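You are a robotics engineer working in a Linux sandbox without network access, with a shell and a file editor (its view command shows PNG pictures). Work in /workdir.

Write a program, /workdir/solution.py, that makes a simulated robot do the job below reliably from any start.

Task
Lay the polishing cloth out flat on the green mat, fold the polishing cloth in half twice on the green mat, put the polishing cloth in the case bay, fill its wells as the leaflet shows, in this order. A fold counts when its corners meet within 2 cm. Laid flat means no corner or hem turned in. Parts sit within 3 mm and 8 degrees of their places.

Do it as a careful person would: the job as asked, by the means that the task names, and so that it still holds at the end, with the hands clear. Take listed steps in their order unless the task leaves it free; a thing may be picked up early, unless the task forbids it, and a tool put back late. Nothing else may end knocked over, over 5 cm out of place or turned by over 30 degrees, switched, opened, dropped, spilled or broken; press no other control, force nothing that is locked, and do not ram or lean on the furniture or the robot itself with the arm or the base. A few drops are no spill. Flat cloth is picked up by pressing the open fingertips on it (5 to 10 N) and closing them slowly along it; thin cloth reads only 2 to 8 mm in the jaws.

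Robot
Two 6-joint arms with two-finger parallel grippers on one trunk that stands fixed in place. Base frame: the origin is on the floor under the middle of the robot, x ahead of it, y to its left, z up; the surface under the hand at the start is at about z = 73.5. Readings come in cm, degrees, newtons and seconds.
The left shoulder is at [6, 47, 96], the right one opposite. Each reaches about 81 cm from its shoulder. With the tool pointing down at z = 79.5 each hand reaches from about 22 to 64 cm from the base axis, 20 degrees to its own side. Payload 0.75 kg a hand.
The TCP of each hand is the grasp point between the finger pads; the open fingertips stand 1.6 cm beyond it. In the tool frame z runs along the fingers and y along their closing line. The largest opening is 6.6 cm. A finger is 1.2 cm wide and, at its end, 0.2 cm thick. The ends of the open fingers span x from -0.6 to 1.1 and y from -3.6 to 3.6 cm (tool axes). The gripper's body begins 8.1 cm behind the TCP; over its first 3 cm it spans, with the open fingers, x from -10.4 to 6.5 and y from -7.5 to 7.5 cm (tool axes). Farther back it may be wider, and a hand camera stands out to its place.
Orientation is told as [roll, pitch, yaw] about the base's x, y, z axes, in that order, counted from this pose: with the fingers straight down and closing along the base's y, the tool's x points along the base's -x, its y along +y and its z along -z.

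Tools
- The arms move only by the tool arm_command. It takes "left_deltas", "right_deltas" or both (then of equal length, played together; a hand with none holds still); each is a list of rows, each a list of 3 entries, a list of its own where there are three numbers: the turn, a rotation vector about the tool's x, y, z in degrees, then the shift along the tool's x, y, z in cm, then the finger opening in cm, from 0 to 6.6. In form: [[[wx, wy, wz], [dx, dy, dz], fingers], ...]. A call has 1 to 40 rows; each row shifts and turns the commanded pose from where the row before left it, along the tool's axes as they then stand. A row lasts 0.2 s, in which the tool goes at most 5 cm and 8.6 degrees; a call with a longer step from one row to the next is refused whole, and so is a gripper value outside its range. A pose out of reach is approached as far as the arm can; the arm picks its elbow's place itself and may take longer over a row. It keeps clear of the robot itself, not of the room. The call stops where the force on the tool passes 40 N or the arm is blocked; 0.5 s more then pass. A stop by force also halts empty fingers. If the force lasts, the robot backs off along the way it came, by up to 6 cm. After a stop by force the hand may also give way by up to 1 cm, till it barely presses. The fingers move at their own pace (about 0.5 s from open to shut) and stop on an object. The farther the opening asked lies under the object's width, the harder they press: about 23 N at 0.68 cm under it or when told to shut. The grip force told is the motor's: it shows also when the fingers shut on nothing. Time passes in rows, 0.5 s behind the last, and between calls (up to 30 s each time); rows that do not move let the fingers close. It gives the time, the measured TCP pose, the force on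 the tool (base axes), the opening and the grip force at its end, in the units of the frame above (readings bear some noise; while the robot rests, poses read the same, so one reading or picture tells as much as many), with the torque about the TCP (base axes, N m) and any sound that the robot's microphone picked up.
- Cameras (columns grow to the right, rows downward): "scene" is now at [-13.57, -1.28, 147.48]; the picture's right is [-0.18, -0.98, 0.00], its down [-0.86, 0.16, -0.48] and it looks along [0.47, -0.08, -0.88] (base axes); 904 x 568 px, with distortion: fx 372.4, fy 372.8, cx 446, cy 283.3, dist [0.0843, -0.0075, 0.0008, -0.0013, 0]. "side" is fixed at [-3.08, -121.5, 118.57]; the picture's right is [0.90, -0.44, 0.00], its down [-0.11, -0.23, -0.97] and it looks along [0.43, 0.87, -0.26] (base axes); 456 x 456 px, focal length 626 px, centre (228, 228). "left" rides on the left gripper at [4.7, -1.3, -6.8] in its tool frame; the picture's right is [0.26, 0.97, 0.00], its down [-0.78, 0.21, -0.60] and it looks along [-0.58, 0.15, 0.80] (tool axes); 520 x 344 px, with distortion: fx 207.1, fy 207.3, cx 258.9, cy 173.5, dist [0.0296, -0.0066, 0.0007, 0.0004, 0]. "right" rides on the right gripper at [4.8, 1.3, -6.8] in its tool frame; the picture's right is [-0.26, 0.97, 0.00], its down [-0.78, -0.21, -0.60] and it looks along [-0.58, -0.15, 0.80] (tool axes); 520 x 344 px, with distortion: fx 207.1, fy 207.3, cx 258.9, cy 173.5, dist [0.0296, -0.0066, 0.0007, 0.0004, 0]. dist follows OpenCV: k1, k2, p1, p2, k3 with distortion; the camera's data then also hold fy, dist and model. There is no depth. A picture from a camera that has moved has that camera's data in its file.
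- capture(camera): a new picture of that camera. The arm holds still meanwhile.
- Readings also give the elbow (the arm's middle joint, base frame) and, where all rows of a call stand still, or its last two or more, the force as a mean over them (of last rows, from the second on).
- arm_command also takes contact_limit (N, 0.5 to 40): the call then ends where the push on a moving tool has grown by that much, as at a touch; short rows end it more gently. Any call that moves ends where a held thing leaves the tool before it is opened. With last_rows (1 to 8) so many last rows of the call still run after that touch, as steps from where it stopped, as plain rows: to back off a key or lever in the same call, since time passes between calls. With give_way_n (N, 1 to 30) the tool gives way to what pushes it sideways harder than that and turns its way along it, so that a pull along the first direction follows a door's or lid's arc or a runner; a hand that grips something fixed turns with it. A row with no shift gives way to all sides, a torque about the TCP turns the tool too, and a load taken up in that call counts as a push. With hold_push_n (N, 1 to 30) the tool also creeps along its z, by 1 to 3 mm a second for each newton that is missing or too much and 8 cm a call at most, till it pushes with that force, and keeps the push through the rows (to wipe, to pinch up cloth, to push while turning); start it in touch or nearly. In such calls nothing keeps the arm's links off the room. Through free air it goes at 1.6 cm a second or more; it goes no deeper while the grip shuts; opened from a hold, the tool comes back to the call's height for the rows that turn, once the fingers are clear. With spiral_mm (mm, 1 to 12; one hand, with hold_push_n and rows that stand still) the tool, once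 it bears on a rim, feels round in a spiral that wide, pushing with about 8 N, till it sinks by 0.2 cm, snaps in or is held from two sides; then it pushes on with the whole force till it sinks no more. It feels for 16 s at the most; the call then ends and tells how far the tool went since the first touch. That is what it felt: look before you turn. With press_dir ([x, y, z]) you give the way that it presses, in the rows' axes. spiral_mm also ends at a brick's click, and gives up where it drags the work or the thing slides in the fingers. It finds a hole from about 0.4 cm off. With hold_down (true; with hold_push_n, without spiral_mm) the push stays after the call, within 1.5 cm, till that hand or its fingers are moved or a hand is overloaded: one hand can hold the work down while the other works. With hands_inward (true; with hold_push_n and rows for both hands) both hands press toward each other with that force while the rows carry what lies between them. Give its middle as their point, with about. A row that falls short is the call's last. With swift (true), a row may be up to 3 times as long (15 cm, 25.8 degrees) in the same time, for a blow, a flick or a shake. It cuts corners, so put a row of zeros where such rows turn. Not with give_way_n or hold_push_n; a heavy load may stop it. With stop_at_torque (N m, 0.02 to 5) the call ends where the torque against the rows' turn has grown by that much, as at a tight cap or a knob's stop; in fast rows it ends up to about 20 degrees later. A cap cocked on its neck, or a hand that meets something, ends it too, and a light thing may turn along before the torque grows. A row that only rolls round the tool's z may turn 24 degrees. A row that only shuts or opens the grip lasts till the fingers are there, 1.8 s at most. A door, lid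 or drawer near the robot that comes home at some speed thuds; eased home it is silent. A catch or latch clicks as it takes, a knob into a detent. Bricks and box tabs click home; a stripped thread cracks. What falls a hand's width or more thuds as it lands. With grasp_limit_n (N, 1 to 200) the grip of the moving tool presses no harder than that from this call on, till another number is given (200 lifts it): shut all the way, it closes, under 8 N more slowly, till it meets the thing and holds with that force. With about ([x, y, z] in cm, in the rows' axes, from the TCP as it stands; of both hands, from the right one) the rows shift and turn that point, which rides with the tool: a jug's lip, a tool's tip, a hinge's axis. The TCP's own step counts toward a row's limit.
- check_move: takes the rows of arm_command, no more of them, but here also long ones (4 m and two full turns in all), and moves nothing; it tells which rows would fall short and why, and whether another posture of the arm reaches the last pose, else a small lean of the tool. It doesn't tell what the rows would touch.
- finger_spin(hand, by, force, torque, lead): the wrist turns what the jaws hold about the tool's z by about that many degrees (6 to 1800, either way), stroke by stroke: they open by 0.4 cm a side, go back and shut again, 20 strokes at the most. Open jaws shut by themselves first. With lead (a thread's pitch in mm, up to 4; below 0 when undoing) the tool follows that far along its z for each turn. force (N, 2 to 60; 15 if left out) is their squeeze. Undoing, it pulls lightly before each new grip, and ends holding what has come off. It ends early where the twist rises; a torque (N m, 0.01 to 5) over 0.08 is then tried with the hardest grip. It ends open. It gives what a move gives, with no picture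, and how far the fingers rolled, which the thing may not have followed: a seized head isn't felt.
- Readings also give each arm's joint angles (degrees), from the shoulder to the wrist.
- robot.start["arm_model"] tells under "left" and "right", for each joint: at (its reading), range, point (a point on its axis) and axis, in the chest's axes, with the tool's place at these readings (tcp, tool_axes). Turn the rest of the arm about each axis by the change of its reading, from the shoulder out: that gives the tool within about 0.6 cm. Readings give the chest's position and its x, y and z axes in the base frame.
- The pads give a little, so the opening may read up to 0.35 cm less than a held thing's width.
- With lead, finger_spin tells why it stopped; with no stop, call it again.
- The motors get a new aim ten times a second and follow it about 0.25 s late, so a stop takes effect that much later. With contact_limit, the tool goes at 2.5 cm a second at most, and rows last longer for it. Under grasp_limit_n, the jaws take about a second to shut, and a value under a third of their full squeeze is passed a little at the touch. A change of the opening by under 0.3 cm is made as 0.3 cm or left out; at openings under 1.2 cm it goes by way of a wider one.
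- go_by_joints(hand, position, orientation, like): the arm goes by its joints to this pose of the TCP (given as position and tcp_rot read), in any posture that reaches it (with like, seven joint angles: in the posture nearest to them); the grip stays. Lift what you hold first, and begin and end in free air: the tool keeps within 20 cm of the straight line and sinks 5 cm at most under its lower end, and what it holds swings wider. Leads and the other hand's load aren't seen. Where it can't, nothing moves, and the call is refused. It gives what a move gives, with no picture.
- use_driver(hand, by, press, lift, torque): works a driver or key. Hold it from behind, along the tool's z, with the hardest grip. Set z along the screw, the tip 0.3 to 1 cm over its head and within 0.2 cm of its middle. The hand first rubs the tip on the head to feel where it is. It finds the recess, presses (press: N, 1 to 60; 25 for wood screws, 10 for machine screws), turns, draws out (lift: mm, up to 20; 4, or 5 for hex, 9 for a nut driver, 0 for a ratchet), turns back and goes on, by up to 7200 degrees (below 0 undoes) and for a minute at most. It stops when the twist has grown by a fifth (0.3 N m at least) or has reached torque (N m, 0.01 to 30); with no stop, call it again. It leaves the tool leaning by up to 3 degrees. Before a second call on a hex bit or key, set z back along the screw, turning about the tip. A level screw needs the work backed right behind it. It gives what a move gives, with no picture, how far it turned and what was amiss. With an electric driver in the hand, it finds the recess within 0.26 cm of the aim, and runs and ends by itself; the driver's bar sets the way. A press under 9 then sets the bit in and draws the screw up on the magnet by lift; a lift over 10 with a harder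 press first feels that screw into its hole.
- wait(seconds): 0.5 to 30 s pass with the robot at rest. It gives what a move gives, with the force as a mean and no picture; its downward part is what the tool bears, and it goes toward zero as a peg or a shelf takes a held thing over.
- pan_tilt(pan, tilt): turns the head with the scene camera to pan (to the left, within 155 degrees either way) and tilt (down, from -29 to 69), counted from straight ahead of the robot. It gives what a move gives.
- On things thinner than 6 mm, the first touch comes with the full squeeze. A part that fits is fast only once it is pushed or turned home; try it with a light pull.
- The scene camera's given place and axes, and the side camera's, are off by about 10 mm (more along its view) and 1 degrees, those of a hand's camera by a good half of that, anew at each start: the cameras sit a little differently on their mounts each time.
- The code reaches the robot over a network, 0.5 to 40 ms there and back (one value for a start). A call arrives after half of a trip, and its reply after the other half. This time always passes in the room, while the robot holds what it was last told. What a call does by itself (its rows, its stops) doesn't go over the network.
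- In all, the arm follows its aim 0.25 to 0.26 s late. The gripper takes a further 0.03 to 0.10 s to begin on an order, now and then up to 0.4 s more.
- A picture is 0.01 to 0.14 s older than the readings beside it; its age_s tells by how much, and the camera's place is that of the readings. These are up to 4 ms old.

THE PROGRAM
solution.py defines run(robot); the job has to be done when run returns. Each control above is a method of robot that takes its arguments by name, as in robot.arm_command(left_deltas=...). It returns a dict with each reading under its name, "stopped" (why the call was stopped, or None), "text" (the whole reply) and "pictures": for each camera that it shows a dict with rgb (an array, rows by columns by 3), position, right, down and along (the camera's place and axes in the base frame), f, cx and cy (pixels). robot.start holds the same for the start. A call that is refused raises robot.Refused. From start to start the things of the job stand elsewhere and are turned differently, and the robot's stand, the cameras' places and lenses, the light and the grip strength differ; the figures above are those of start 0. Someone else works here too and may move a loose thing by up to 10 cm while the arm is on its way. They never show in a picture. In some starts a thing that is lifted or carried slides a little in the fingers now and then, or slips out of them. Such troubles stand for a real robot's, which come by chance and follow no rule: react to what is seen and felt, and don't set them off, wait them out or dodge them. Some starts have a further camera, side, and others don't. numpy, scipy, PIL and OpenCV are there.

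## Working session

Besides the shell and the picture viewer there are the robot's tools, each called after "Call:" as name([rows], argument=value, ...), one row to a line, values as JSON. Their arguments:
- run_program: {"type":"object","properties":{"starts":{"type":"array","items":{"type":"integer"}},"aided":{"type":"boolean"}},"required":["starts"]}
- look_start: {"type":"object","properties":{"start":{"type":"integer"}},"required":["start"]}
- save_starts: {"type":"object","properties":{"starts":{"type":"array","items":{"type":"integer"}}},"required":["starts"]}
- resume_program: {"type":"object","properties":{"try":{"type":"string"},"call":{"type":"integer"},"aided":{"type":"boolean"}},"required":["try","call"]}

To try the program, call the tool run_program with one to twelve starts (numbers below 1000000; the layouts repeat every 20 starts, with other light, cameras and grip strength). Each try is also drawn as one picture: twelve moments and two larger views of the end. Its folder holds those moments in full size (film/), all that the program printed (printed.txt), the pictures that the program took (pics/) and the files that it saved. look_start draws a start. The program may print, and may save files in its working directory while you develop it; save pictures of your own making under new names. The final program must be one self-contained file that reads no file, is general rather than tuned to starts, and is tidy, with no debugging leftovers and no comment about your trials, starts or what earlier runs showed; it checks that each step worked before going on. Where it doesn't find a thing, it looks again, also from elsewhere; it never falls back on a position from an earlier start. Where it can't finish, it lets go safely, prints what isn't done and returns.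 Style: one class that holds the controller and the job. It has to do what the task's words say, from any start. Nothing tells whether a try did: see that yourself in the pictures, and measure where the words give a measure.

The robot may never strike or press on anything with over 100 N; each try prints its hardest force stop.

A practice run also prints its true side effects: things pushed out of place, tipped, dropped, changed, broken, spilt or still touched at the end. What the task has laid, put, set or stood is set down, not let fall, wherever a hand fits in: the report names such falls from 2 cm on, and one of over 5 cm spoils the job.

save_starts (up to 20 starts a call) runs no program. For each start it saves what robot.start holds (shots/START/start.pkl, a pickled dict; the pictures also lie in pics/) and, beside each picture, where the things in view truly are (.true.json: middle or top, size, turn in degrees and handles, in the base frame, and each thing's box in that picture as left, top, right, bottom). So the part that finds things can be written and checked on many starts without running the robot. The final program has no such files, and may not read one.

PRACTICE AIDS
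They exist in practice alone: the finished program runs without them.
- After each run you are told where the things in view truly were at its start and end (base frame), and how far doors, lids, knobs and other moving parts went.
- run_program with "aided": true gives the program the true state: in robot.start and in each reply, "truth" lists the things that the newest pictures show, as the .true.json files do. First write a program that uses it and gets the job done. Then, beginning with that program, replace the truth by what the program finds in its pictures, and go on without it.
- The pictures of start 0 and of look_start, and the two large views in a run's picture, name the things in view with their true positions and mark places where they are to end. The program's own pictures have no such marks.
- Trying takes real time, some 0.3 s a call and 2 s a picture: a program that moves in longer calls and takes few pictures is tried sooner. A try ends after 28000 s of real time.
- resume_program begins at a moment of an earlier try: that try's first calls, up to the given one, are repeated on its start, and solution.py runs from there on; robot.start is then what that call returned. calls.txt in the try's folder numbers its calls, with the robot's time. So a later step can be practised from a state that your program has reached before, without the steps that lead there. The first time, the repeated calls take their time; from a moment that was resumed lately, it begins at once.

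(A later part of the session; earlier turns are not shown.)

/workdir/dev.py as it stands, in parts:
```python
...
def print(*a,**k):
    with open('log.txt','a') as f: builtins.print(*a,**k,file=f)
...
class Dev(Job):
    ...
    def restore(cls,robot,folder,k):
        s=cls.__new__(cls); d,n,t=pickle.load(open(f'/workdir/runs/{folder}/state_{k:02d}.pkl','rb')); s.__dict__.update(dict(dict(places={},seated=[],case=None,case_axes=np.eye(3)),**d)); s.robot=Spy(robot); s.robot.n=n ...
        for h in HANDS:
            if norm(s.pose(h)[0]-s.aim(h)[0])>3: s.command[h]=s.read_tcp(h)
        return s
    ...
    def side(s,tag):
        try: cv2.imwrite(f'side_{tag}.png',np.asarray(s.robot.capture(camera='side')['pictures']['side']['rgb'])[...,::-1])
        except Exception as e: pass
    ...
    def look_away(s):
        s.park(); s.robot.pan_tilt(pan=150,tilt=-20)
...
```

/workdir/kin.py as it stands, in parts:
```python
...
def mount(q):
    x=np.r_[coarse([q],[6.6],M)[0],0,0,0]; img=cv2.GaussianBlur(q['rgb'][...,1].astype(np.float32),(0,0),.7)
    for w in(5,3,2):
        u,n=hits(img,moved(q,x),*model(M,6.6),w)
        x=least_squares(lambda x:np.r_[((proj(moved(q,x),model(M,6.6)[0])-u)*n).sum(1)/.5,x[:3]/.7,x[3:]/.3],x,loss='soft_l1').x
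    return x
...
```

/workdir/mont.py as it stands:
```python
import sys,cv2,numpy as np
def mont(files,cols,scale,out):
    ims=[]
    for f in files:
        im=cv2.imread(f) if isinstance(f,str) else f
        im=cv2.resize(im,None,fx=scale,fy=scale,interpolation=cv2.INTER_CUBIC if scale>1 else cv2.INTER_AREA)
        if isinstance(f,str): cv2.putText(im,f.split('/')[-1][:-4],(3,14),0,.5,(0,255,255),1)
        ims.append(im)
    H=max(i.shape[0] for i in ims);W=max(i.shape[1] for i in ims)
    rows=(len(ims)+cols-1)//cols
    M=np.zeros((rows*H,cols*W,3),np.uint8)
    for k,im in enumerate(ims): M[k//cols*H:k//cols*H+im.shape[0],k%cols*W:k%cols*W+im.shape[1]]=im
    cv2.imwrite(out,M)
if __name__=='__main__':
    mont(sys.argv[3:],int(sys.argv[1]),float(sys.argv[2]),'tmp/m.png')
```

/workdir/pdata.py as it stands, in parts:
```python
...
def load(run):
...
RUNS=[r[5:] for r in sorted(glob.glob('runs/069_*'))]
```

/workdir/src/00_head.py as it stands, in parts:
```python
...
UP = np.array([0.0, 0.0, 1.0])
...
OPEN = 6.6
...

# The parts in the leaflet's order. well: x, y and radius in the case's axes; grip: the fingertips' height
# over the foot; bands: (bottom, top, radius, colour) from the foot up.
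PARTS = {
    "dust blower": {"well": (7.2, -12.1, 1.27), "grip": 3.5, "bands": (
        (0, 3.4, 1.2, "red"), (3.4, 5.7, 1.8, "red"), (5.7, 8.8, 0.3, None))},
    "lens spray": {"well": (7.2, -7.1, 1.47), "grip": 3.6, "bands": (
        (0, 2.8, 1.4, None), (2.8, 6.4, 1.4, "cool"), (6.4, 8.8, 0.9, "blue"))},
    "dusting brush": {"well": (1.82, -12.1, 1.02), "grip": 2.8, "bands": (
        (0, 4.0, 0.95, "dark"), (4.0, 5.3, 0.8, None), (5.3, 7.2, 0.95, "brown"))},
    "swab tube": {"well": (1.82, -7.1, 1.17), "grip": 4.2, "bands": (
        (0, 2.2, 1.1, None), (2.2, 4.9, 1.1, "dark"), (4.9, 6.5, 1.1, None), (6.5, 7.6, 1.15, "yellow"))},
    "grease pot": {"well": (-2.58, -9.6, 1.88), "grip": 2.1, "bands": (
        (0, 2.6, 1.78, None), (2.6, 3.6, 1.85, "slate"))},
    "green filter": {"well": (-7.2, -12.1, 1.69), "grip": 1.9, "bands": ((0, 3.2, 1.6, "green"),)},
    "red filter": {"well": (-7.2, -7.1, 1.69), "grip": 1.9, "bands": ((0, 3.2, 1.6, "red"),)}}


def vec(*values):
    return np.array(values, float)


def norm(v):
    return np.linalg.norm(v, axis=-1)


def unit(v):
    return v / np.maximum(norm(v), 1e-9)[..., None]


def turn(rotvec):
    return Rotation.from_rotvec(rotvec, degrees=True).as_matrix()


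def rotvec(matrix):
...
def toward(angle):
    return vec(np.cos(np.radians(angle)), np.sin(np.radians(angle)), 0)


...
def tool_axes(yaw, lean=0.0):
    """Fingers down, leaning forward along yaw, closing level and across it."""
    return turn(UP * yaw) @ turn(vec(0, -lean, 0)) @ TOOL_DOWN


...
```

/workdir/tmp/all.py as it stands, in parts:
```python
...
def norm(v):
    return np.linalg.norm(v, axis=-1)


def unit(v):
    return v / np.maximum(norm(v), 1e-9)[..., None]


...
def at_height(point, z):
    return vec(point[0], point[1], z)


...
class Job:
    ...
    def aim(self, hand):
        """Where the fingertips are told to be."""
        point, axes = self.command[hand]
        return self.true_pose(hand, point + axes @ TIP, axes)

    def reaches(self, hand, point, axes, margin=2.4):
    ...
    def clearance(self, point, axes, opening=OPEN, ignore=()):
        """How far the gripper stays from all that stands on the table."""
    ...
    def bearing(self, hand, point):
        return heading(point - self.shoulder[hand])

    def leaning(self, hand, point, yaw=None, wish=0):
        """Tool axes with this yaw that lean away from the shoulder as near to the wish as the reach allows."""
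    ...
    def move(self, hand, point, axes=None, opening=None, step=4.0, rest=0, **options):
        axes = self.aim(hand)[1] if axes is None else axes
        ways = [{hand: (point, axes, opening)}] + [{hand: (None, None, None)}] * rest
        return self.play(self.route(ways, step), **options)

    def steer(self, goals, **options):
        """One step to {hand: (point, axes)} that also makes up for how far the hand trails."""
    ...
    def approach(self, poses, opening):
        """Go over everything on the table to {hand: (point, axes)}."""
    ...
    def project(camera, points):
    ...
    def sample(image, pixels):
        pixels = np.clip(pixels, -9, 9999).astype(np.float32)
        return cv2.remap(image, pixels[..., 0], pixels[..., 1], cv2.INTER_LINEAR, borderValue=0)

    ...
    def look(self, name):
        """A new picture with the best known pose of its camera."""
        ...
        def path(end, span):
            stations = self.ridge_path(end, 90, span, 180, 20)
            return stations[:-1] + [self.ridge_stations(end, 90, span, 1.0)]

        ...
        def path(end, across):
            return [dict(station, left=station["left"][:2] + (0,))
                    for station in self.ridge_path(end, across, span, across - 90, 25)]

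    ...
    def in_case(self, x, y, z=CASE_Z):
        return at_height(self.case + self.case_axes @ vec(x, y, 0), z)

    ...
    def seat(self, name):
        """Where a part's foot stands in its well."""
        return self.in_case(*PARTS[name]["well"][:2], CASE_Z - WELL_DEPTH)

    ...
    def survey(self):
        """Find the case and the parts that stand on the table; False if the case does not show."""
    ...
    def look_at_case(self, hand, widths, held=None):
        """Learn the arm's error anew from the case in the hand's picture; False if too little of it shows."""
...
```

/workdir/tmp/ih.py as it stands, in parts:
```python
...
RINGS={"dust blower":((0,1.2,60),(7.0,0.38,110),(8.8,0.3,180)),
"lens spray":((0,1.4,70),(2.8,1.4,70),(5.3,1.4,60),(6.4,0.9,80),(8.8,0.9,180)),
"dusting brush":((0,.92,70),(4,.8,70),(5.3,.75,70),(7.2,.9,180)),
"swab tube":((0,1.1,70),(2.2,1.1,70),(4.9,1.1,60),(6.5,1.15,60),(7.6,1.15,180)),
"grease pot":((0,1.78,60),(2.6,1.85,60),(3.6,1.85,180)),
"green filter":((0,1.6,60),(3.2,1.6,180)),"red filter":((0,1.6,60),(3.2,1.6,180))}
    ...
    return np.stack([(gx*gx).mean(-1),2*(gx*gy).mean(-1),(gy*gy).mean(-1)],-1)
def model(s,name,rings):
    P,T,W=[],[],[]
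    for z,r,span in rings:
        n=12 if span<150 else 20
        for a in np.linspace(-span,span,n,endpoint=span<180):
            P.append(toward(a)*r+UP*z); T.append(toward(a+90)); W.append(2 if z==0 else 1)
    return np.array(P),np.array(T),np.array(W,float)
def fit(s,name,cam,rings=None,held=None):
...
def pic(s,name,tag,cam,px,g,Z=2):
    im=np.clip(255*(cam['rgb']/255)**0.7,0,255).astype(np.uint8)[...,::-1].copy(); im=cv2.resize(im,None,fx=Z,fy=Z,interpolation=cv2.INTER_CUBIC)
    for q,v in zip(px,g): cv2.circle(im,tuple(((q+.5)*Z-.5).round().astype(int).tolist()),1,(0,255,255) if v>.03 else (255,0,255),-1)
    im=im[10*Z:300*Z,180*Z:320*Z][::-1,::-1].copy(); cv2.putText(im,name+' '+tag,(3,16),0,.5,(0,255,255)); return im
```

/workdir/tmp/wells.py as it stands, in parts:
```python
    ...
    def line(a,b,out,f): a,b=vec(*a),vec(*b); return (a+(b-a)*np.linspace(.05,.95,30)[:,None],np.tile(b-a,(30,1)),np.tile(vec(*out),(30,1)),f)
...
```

View /workdir/tmp/m.png

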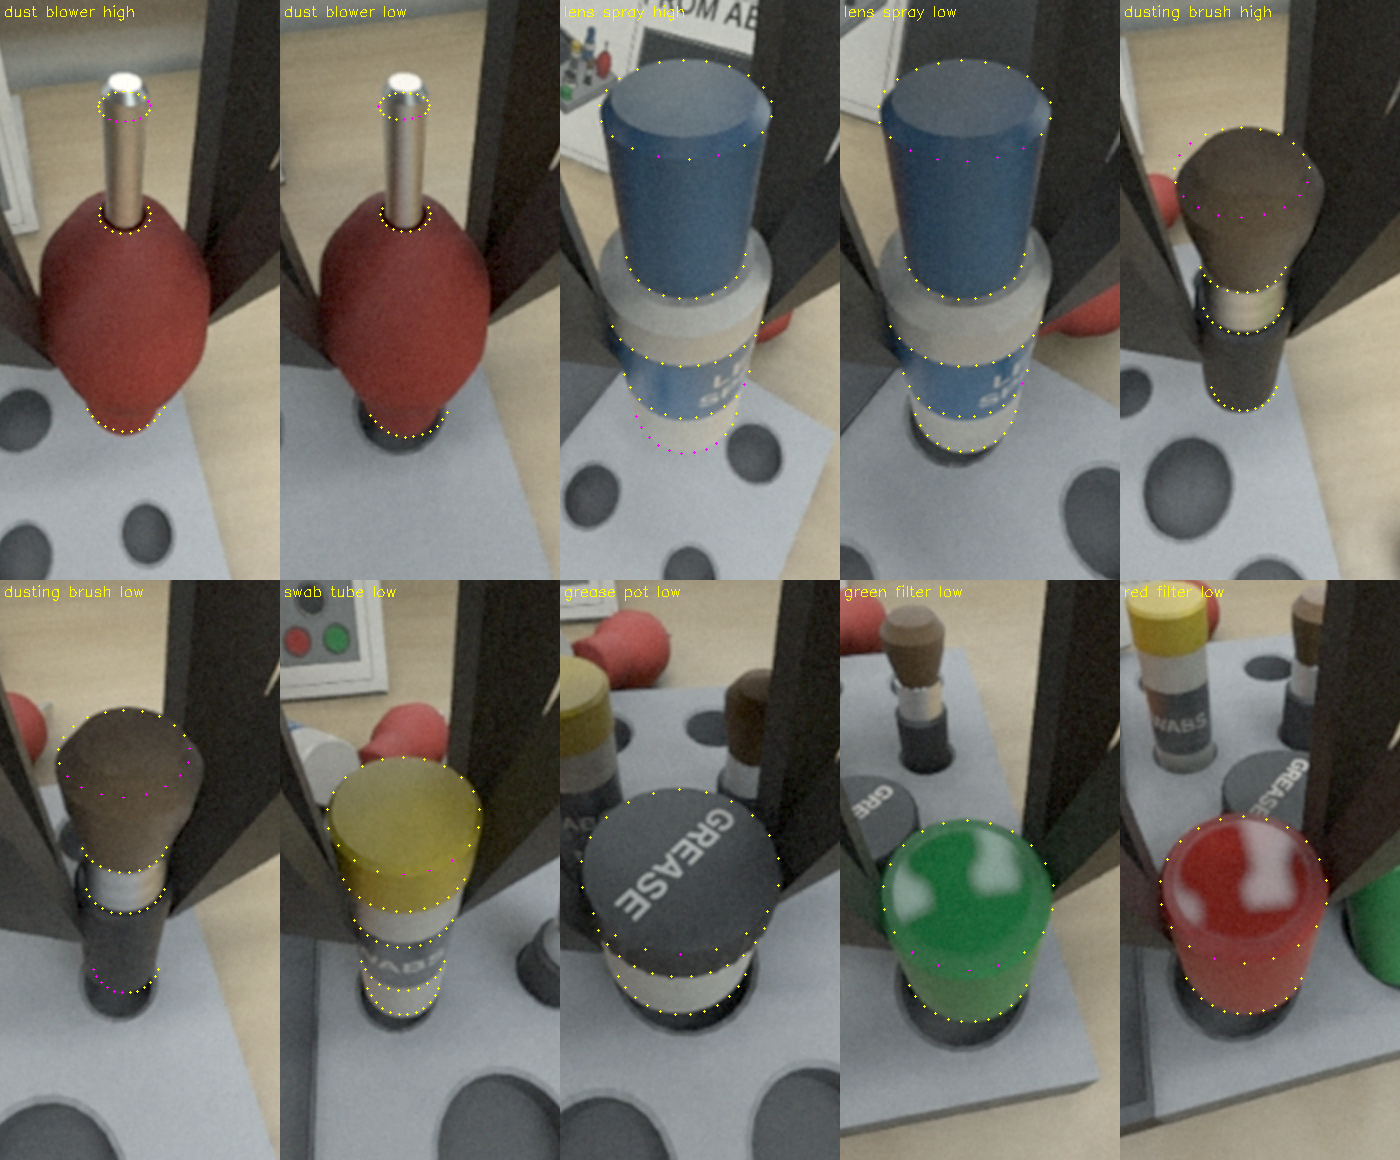

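```bash
cd /workdir; cat pdata.py; python3 - <<'EOF'
import pdata
d=pdata.load(pdata.RUNS[0]); print(type(d), len(d))
for x in d: print(type(x), (list(x.keys()) if isinstance(x,dict) else len(x) if hasattr(x,'__len__') else ''))
EOF
```

```text
import pickle,glob,numpy as np,cv2
from dev import *
from builtins import print
from mont import mont
NAMES={'lens spray':'spray','dust blower':'blower','swab tube':'swab','dusting brush':'brush','grease pot':'pot'}
def load(run):
    mat,ma,off,mount,d=pickle.load(open(f'runs/{run}/data.pkl','rb'))
    s=Job.__new__(Job); s.mat,s.mat_axes,s.mount=mat,ma,mount; s.reading={'right_opening':6.59}; s.obstacles={}
    pics=[(t,dict(c,rgb=c['rgb'].astype(np.float32))) for t,c,tr,o in d]
    T={}
    for t in d[0][2]:
        if t['name'] in NAMES or t['name']=='colour filter':
            f=at_height(np.array(t['centre'])+off,73.5); n=NAMES.get(t['name'])
            if n is None:
                c=pics[0][1]; px=Job.sample(c['rgb'],Job.project(c,(f+UP*1.5)[None,None]))[0,0]; n='red' if px[0]>px[1] else 'green'
            T[n]=f
    return s,pics,T
RUNS=[r[5:] for r in sorted(glob.glob('runs/069_*'))]
<class 'tuple'> 3
<class 'dev.Job'> 
<class 'list'> 9
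<class 'dict'> ['spray', 'blower', 'swab', 'brush', 'pot', 'red', 'green']
```

```bash
cd /workdir; cat > tmp/x.py <<'EOF'
import pdata
from pdata import *
ims={n:[] for n in ('spray','blower','brush')}
for run in RUNS:
    s,pics,T=load(run)
    for n in ims:
        for t,c in pics:
            if c['name']!='right': continue
            mid=T[n]+UP*4.4; d=c['at']-mid; el=np.degrees(np.arcsin(d[2]/norm(d))); px=s.project(c,np.array([T[n],T[n]+UP*8.8]))
            if (px>15).all() and (px<vec(505,330)).all(): ims[n].append((norm(d)/np.cos(np.radians(el)),run,t,norm(d),el,c,T[n]))
out=[]
for n in ims:
    ims[n].sort(key=lambda a:a[0])
    for k,run,t,d,el,c,f in ims[n][:4]:
        print(n,run,t,'%.1f %.0f'%(d,el))
        v=unit(at_height(c['at']-f,0)); side=np.cross(UP,v)
        u,z=np.meshgrid(np.arange(-3,3,.025),np.arange(11,-3,-.025))
        X=f+u[...,None]*side+z[...,None]*UP
        im=np.clip(255*(s.sample(c['rgb'],s.project(c,X))/255)**.7,0,255).astype(np.uint8)[...,::-1].copy()
        for zz in range(0,10): cv2.line(im,(0,int((11-zz)*40)),(10,int((11-zz)*40)),(0,255,255))
        out.append(im)
mont(out,6,1,'tmp/m.png')
EOF
rm -f tmp/m.png; python3 - < tmp/x.py
```

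```text
spray 069_start35 swab tube 16.9 55
spray 069_start30 colour filter 20.1 47
spray 069_start30 grease pot 23.3 39
spray 069_start25 swab tube 19.6 50
blower 069_start35 colour filter 20.2 46
blower 069_start30 grease pot 18.8 51
blower 069_start35 grease pot 18.6 52
blower 069_start32 grease pot 20.8 47
brush 069_start37 swab tube 22.1 40
brush 069_start35 colour filter 17.7 55
brush 069_start32 colour filter 19.8 50
brush 069_start23 swab tube 18.4 54
```

View /workdir/tmp/m.png

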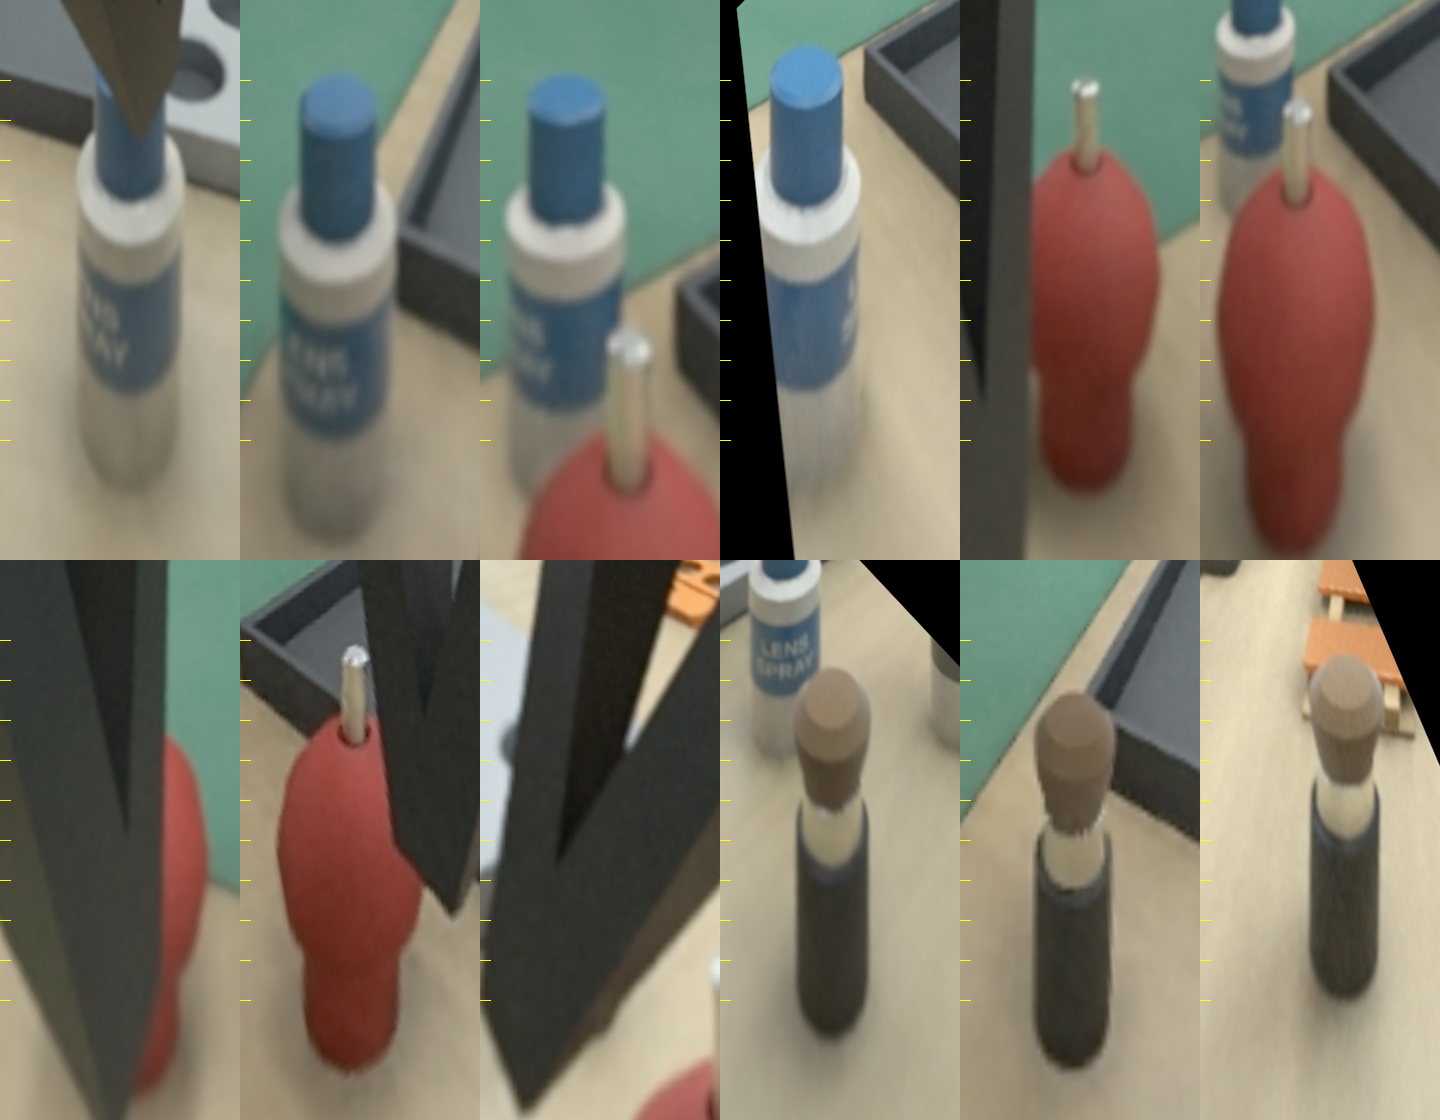

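```bash
cd /workdir; python3 - <<'EOF'
import re
p='src/00_head.py'; t=open(p).read()
a=t.index("# The parts in the leaflet's order."); b=t.index("def vec(")
t=t[:a]+'''# The parts in the leaflet's order. well: x, y and radius in the case's axes; grip: the fingertips' height
# over the foot; bands: (bottom, top, radius, colour) from the foot up; rings: (height, radius, half the arc)
# of the edges that the camera of the holding hand sees.
PARTS = {
    "dust blower": {
        "well": (7.2, -12.1, 1.27), "grip": 3.5,
        "bands": ((0, 3.4, 1.2, "red"), (3.4, 5.7, 1.8, "red"), (5.7, 8.8, 0.3, None)),
        "rings": ((0, 1.15, 45), (7.0, 0.38, 110), (8.8, 0.2, 180))},
    "lens spray": {
        "well": (7.2, -7.1, 1.47), "grip": 3.6,
        "bands": ((0, 2.8, 1.4, None), (2.8, 6.4, 1.4, "cool"), (6.4, 8.8, 0.9, "blue")),
        "rings": ((0, 1.4, 70), (2.8, 1.4, 70), (5.3, 1.4, 60), (6.4, 0.9, 80), (8.8, 0.9, 180))},
    "dusting brush": {
        "well": (1.82, -12.1, 1.02), "grip": 2.8,
        "bands": ((0, 4.0, 0.95, "dark"), (4.0, 5.3, 0.8, None), (5.3, 7.2, 0.95, "brown")),
        "rings": ((0, 0.92, 70), (4, 0.8, 70), (5.3, 0.75, 70), (7.2, 0.9, 180))},
    "swab tube": {
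        "well": (1.82, -7.1, 1.17), "grip": 4.2,
        "bands": ((0, 2.2, 1.1, None), (2.2, 4.9, 1.1, "dark"), (4.9, 6.5, 1.1, None), (6.5, 7.6, 1.15, "yellow")),
        "rings": ((0, 1.1, 70), (2.2, 1.1, 70), (4.9, 1.1, 60), (6.5, 1.15, 60), (7.6, 1.15, 180))},
    "grease pot": {
        "well": (-2.58, -9.6, 1.88), "grip": 2.1,
        "bands": ((0, 2.6, 1.78, None), (2.6, 3.6, 1.85, "slate")),
        "rings": ((0, 1.78, 60), (2.6, 1.85, 60), (3.6, 1.85, 180))},
    "green filter": {
        "well": (-7.2, -12.1, 1.69), "grip": 1.9,
        "bands": ((0, 3.2, 1.6, "green"),), "rings": ((0, 1.6, 60), (3.2, 1.6, 180))},
    "red filter": {
        "well": (-7.2, -7.1, 1.69), "grip": 1.9,
        "bands": ((0, 3.2, 1.6, "red"),), "rings": ((0, 1.6, 60), (3.2, 1.6, 180))}}


'''+t[b:]
open(p,'w').write(t)
EOF
cat > solution.py <<'EOF'
import sys; sys.path.insert(0,'/workdir')
from dev import *
from dev import print
def run(robot):
    s=Dev.restore(robot,'067_start0',6)
    try:
        s.survey()
        p=s.in_case(-13,-8,90); s.approach({'right':(p,s.leaning('right',p,0))},OPEN); s.look_at_case('right',(18,9,4,2))
        out=[]
        for name in PARTS:
            f=s.places[name][0]; H=PARTS[name]['bands'][-1][1]; opts=[]
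            for yaw in range(-50,100,10):
                for d in (2.5,4,6,9):
                    R=tool_axes(yaw,45); p=f-toward(yaw)*d+UP*max(2.5,H/2-1.5)
                    if not all(s.reaches('right',p+UP*z,R) for z in (0,6,12)): continue
                    if min(s.clearance(p+UP*z,R) for z in (0,3,6))<1: continue
                    if abs((p-s.case)[0])<11.5 and abs((p-s.case)[1])<16.5: continue
                    c=p+R@s.mount['right'][0]
                    if any(norm(((c+(f-c)*t)-g)[:2])<2.8 for n,(g,_) in s.places.items() if n!=name for t in np.linspace(0,1,12)): continue
                    opts.append((d+abs(yaw-s.bearing('right',f))/20,yaw,d,p,R))
            if not opts: print('none',name); continue
            _,yaw,d,p,R=min(opts,key=lambda o:o[0]); print(name,yaw,d)
            s.move('right',at_height(s.aim('right')[0],88)); s.move('right',at_height(p,88),R); s.move('right',p+UP*2,R); s.steer({'right':(p+UP,R)}); s.steer({'right':(p,R)})
            out.append((name,s.look('right'),f))
        s.move('right',at_height(s.aim('right')[0],90))
        pickle.dump(out,open('side.pkl','wb'))
    finally: s.look_away()
EOF
```

```text
(no output)
```

Call:
resume_program(try="067_start0", call=181, aided=true)

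```text
start 0: the program ran to its end; ended at 278 s after 37 calls; force stops 0; side effects: none; picture: runs/073_start0/film.png
truly, at the start (base frame, cm): polishing cloth middle [51.6, 38.3, 74.9], its own corners [[55.9, 45.3, 72.0], [48.5, 39.7, 73.6], [42.5, 30.1, 73.6], [62.6, 35.6, 73.6]], 27% lying open; green mat top [51.0, 6.0, 73.7], turned -90.0 degrees; case bay top [56.5, -25.0, 73.9], turned -90.0 degrees; lens spray middle [32.7, -27.9, 77.9], turned 76.0 degrees; dust blower middle [41.3, -27.2, 77.9], turned -83.0 degrees; swab tube middle [33.1, -17.2, 77.3], turned -169.0 degrees; dusting brush middle [42.0, -33.4, 77.1], turned -109.0 degrees; grease pot middle [41.3, -20.6, 75.3], turned 159.0 degrees; colour filter middle [36.6, -38.0, 75.1], turned -121.0 degrees; colour filter middle [49.2, -49.6, 75.1], turned 172.0 degrees; optics care case middle [56.5, -30.0, 74.7], turned -90.0 degrees; narrow copper plate middle [37.0, -49.5, 74.9], turned -90.0 degrees; wide copper plate middle [37.0, -54.5, 74.9], turned -90.0 degrees; plate rest middle [37.0, -58.5, 74.1], turned 0.0 degrees; wide copper plate middle [37.0, -61.3, 74.9], turned -90.0 degrees; lower cell frame middle [47.0, -60.0, 74.1], turned -90.0 degrees
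truly, at the end (base frame, cm): polishing cloth middle [55.5, -22.7, 74.3], its own corners [[63.0, -15.6, 74.6], [62.6, -15.7, 74.2], [62.6, -15.9, 74.0], [61.5, -15.5, 74.6]], 25% lying open; green mat top [51.0, 6.0, 73.7], turned -90.0 degrees; case bay top [56.5, -25.0, 73.9], turned -90.0 degrees; lens spray middle [32.7, -27.9, 77.9], turned 76.0 degrees; dust blower middle [41.3, -27.2, 77.9], turned -83.0 degrees; swab tube middle [33.1, -17.2, 77.3], turned -169.0 degrees; dusting brush middle [42.0, -33.4, 77.1], turned -109.0 degrees; grease pot middle [41.3, -20.6, 75.3], turned 159.0 degrees; colour filter middle [36.6, -38.0, 75.1], turned -121.0 degrees; colour filter middle [49.2, -49.6, 75.1], turned 172.0 degrees; narrow copper plate middle [37.0, -49.5, 74.9], turned -90.0 degrees; optics care case middle [56.5, -30.0, 74.7], turned -90.0 degrees; wide copper plate middle [37.0, -54.5, 74.9], turned -90.0 degrees; plate rest middle [37.0, -58.5, 74.1], turned 0.0 degrees; wide copper plate middle [37.0, -61.3, 74.9], turned -90.0 degrees; lower cell frame middle [47.0, -60.0, 74.1], turned -90.0 degrees
```

```bash
cd /workdir; tail -8 runs/073_start0/log.txt; cat > tmp/x.py <<'EOF'
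from dv import *
out=[]; s=Job.__new__(Job); s.reading={'right_opening':6.59}
_,_,_,d=pickle.load(open('runs/072_start0/dbg_00.pkl','rb')); s.mount=d['mount']
for name,c,f in pickle.load(open('runs/073_start0/side.pkl','rb')):
    v=unit(at_height(c['at']-f,0)); side=np.cross(UP,v); print(name,c['at']-f)
    u,z=np.meshgrid(np.arange(-2.6,2.6,.0166667),np.arange(10,-2,-.0166667))
    X=f+u[...,None]*side+z[...,None]*UP
    im=np.clip(255*(cv2.remap(c['rgb'],*s.project(c,X).astype(np.float32).transpose(2,0,1),cv2.INTER_CUBIC).clip(0)/255)**.7,0,255).astype(np.uint8)[...,::-1].copy()
    for zz in range(0,10): cv2.line(im,(0,int((10-zz)*60)),(10,int((10-zz)*60)),(0,255,255))
    out.append(im)
mont(out,len(out),0.9,'tmp/m.png')
EOF
rm -f tmp/m.png; python3 - < tmp/x.py
```

```text
  [207] TEXT right hand out of reach, approached as far as the arm can: row 1 (row 1: joint 4, 6 at its end (1 is at the shoulder); short by 1.4 cm and 3.0 degrees)
  [208] TEXT right hand out of reach, approached as far as the arm can: row 1 (row 1: joint 4, 6 at its end (1 is at the shoulder); short by 1.5 cm and 3.0 degrees)
red filter 90 2.5
  [211] TEXT right hand out of reach, approached as far as the arm can: row 1 (row 1: joint 4, 6 at its end (1 is at the shoulder); short by 1.1 cm and 8.0 degrees)
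  [212] TEXT right hand out of reach, approached as far as the arm can: row 1 (row 1: joint 4, 6 at its end (1 is at the shoulder); short by 1.6 cm and 8.0 degrees)
  [213] TEXT right hand out of reach, approached as far as the arm can: row 1 (row 1: joint 4, 6 at its end (1 is at the shoulder); short by 1.3 cm and 7.0 degrees)
  [214] TEXT right hand out of reach, approached as far as the arm can: row 1 (row 1: joint 4, 6 at its end (1 is at the shoulder); short by 1.4 cm and 7.0 degrees)
  [217] TEXT right hand out of reach, approached as far as the arm can: row 1 (row 1: the arm can't take that pose from this posture; short by 0.1 cm and 4.0 degrees)
lens spray [-9.12  6.28  5.85]
dusting brush [-13.77  -3.07  17.44]
swab tube [-10.02   4.8    5.49]
green filter [-17.44  13.89  17.01]
red filter [-4.82  2.68 16.08]
```

View /workdir/tmp/m.png

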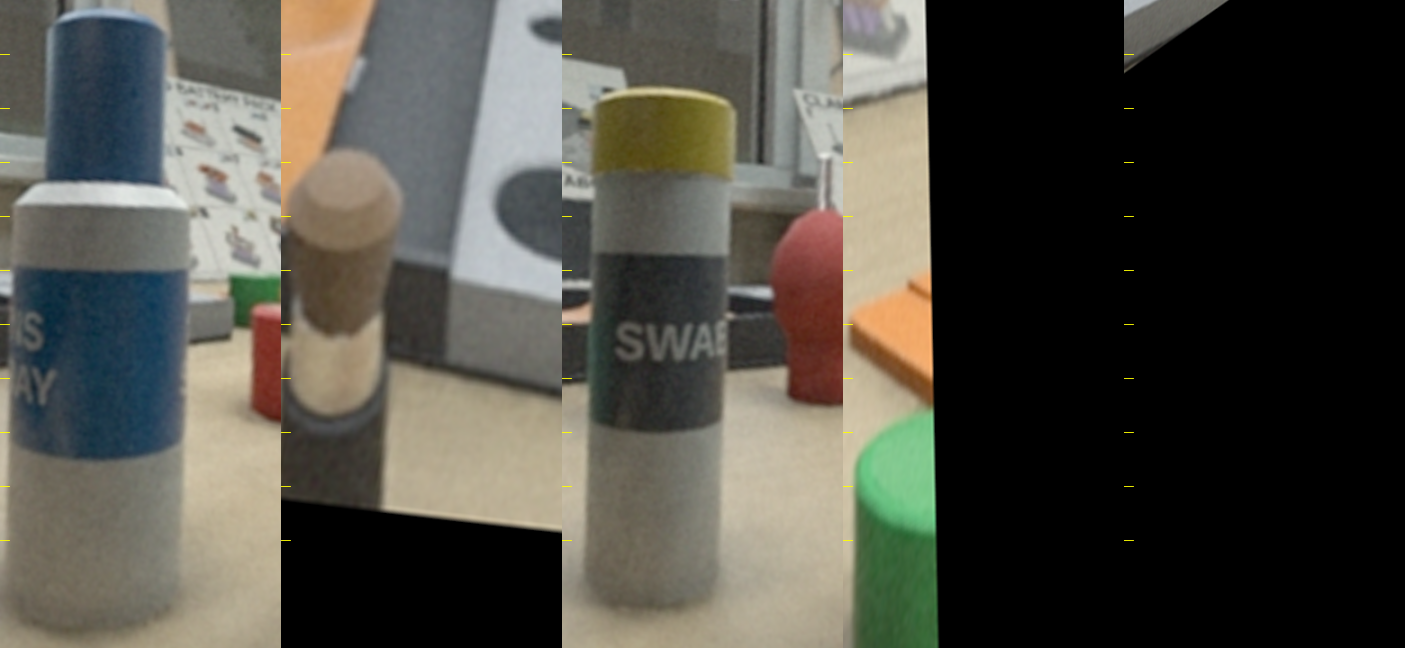

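```bash
cd /workdir; python3 - <<'EOF'
t=open('tmp/ih.py').read()
a=t.index('RINGS='); b=t.index('def model')
t=t[:a]+'''RINGS={"dust blower":((0,1.2,40),(6.9,0.38,110),(8.8,0.2,180)),
"lens spray":((0,1.4,70),(2.37,1.41,70),(5.0,1.41,60),(6.26,0.95,80),(8.7,0.92,180)),
"dusting brush":((0,.95,70),(4,.8,70),(5.3,.72,70),(7.2,.7,180)),
"swab tube":((0,1.1,70),(2.53,1.11,70),(5.1,1.11,60),(6.35,1.18,60),(7.55,1.16,180)),
"grease pot":((0,1.8,60),(2.6,1.85,60),(3.6,1.85,180)),
"green filter":((0,1.6,60),(3.2,1.6,180)),"red filter":((0,1.6,60),(3.2,1.6,180))}
def tensor(cam):
    rgb=cv2.GaussianBlur(cam['rgb'],(0,0),1.0); level=cv2.GaussianBlur(rgb,(0,0),5).mean(-1,keepdims=True)+12
    gx,gy=(cv2.Sobel(rgb,-1,*d,scale=1/8)/level for d in ((1,0),(0,1)))
    return np.stack([(gx*gx).mean(-1),2*(gx*gy).mean(-1),(gy*gy).mean(-1)],-1)
'''+t[b:]
open('tmp/ih.py','w').write(t)
EOF
cat > tmp/x.py <<'EOF'
exec(open('tmp/ih.py').read())
ims=[]
def ringfit(s,name,cam,held,k):
    view=dict(cam,at=s.mount['right'][0],axes=s.mount['right'][1]); S=tensor(cam); foot,axis=held
    near=unit(np.cross(axis,np.cross(view['at']-foot,axis))); F=np.stack([near,np.cross(axis,near),axis])
    z,r,span=RINGS[name][k]; res=[]
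    for dz in np.arange(-.4,.41,.05):
        for dr in np.arange(-.2,.21,.02):
            P,T,W=model(s,name,[(z+dz,r+dr,span)]); P=foot+P@F; T=T@F
            t=unit(s.project(view,P+T*.01)-s.project(view,P)); Q=np.stack([t[:,1]**2,-t[:,0]*t[:,1],t[:,0]**2],-1)
            g=np.sqrt(np.maximum((s.sample(S,s.project(view,P[None]))*Q).sum(-1),0)); res.append(((g/(g+.05)).mean(),z+dz,r+dr,dz))
    return '(%.2f z%.2f r%.2f | r%.2f)'%(max(res)[:3]+(max(x for x in res if abs(x[3])<.01)[2],))
for i in range(29):
    s,name,tag,cam=load('072_start0',i); t0=time.time()
    held,sc,b,px,g=fit(s,name,cam); print(i,name,tag,'%.2f'%sc,b,'foot',held[0],*([ringfit(s,name,cam,held,k) for k in range(len(RINGS[name]))] if i in (0,1,6,7,10,11,14,17,20,25) else []))
    if i in (0,1,5,6,10,11,14,17,20,25): ims.append(pic(s,name,tag,cam,px,g))
mont(ims,5,1,'tmp/m.png')
EOF
rm -f tmp/m.png; python3 - < tmp/x.py
```

```text
0 dust blower high 0.76 [ 0.   -0.07 -0.45 -1.  ] foot [ 0.24 -0.07  3.03] (0.80 z-0.40 r1.12 | r1.22) (0.80 z6.65 r0.18 | r0.28) (0.82 z8.80 r0.18 | r0.18)
1 dust blower low 0.72 [ 0.03 -0.1  -0.4   0.5 ] foot [ 0.36 -0.1   3.07] (0.70 z0.40 r1.30 | r1.18) (0.82 z6.65 r0.18 | r0.38) (0.81 z8.80 r0.18 | r0.18)
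2 dust blower low 0.74 [ 0.03 -0.08 -0.45 -0.5 ] foot [ 0.3  -0.08  3.03]
3 dust blower low 0.72 [ 0.03 -0.07 -0.45 -0.5 ] foot [ 0.3  -0.07  3.03]
4 dust blower in 0.72 [ 0.03 -0.07 -0.45 -0.5 ] foot [ 0.3  -0.07  3.03]
5 lens spray high 0.56 [ 0.3  -0.03 -0.45 -0.5 ] foot [ 0.43 -0.03  3.06]
6 lens spray low 0.67 [ 0.3   0.   -0.45 -0.5 ] foot [0.43 0.   3.06] (0.72 z-0.20 r1.40 | r1.42) (0.66 z2.22 r1.37 | r1.41) (0.76 z5.05 r1.41 | r1.39) (0.69 z6.26 r0.93 | r0.93) (0.62 z8.85 r0.78 | r0.92)
7 lens spray low 0.61 [ 0.3   0.   -0.45  0.5 ] foot [0.49 0.   3.06] (0.51 z-0.00 r1.40 | r1.40) (0.65 z2.17 r1.35 | r1.39) (0.75 z5.05 r1.41 | r1.39) (0.72 z6.21 r0.91 | r0.93) (0.62 z8.85 r0.78 | r0.94)
8 lens spray low 0.61 [ 0.28  0.   -0.45  0.5 ] foot [0.47 0.   3.06]
9 lens spray in 0.60 [ 0.28 -0.02 -0.45  0.5 ] foot [ 0.47 -0.02  3.06]
10 dusting brush high 0.66 [ 0.   -0.02 -0.35  0.5 ] foot [ 0.12 -0.02  2.42] (0.80 z-0.25 r0.91 | r0.95) (0.81 z3.65 r0.60 | r0.76) (0.74 z5.25 r0.72 | r0.76) (0.49 z7.30 r0.62 | r0.70)
11 dusting brush low 0.54 [ 0.   -0.01 -0.35  0.5 ] foot [ 0.12 -0.01  2.42] (0.51 z0.35 r1.05 | r0.99) (0.81 z3.80 r0.66 | r0.76) (0.70 z5.25 r0.74 | r0.76) (0.51 z7.30 r0.58 | r0.68)
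12 dusting brush in 0.65 [-0.1   0.02 -0.5  -3.5 ] foot [-0.18  0.02  2.28]
13 swab tube high 0.59 [-0.02 -0.02 -0.05  0.5 ] foot [ 0.17 -0.02  4.08]
14 swab tube low 0.69 [-0.02 -0.02 -0.05  0.5 ] foot [ 0.17 -0.02  4.08] (0.78 z-0.35 r1.06 | r1.12) (0.65 z2.23 r1.05 | r1.11) (0.75 z5.05 r1.09 | r1.11) (0.67 z6.55 r1.22 | r1.14) (0.63 z7.55 r1.18 | r1.18)
15 swab tube in 0.60 [-0.1  -0.05 -0.1  -1.  ] foot [-0.01 -0.05  4.04]
16 grease pot high 0.70 [ -0.27  -0.03  -0.05 -15.5 ] foot [-0.94 -0.03  1.86]
17 grease pot low 0.75 [-0.03 -0.03 -0.15  1.5 ] foot [-0.1  -0.03  1.87] (0.82 z0.10 r1.84 | r1.82) (0.80 z2.60 r1.87 | r1.87) (0.66 z3.65 r1.83 | r1.85)
18 grease pot in 0.61 [-0.12 -0.07 -0.1  -3.5 ] foot [-0.38 -0.07  1.91]
19 green filter high 0.62 [ 0.18 -0.07 -0.1   0.5 ] foot [ 0.28 -0.07  1.75]
20 green filter low 0.67 [ 0.2  -0.07 -0.1   1.  ] foot [ 0.32 -0.07  1.75] (0.73 z-0.00 r1.60 | r1.60) (0.61 z3.20 r1.60 | r1.60)
21 green filter low 0.56 [ 0.18 -0.07 -0.1   1.  ] foot [ 0.3  -0.07  1.75]
22 green filter low 0.55 [ 0.2  -0.07 -0.1   0.  ] foot [ 0.29 -0.07  1.75]
23 green filter in 0.56 [ 0.18 -0.08 -0.05  0.5 ] foot [ 0.28 -0.08  1.8 ]
24 red filter high 0.66 [ 0.13 -0.05 -0.1   0.5 ] foot [ 0.13 -0.05  1.74]
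25 red filter low 0.69 [ 0.1  -0.03  0.    1.  ] foot [ 0.12 -0.03  1.84] (0.76 z-0.00 r1.60 | r1.60) (0.60 z3.20 r1.60 | r1.60)
26 red filter low 0.72 [ 0.13 -0.05 -0.05  0.5 ] foot [ 0.13 -0.05  1.79]
27 red filter low 0.72 [ 0.13 -0.05 -0.05  1.  ] foot [ 0.15 -0.05  1.79]
28 red filter in 0.71 [ 0.1  -0.05 -0.05  1.  ] foot [ 0.12 -0.05  1.79]
```

```bash
cd /workdir; cat > tmp/x.py <<'EOF'
from dv import *
out=[]; s=Job.__new__(Job)
def rect(c,f):
    v=unit(at_height(c['at']-f,0)); side=np.cross(UP,v); print(c['at']-f, norm((c['at']-f)[:2]))
    u,z=np.meshgrid(np.arange(-2.6,2.6,.0166667),np.arange(10.5,-2,-.0166667))
    X=f+u[...,None]*side+z[...,None]*UP
    im=np.clip(255*(cv2.remap(c['rgb'],*s.project(c,X).astype(np.float32).transpose(2,0,1),cv2.INTER_CUBIC).clip(0)/255)**.7,0,255).astype(np.uint8)[...,::-1].copy()
    for zz in range(0,10): cv2.line(im,(0,int((10.5-zz)*60)),(10,int((10.5-zz)*60)),(0,255,255))
    out.append(im)
S=pickle.load(open('runs/073_start0/side.pkl','rb'))
st,_,_,_=load('072_start0',0)
c=S[2][1]; f=st.mat+vec(-9.07,-33.39,-.2); 
# blower in the swab picture
v=unit(at_height(c['at']-f,0)); rect(c,f+np.cross(UP,v)*-0.7)
for i in (18,20,23,22):
    s2,n,t,c=load('072_start0',i); rect(c,s2.seat('dusting brush'))
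mont(out,len(out),0.9,'tmp/m.png')
EOF
rm -f tmp/m.png; python3 - < tmp/x.py
```

```text
[-18.79  14.14   5.49] 23.515703570840238
[-8.54  2.9  10.42] 9.019272293673412
[-12.88   0.52  13.37] 12.890224028534501
[-13.28   0.66  12.91] 13.295554717189734
[-13.38   0.43  12.84] 13.389178759735698
```

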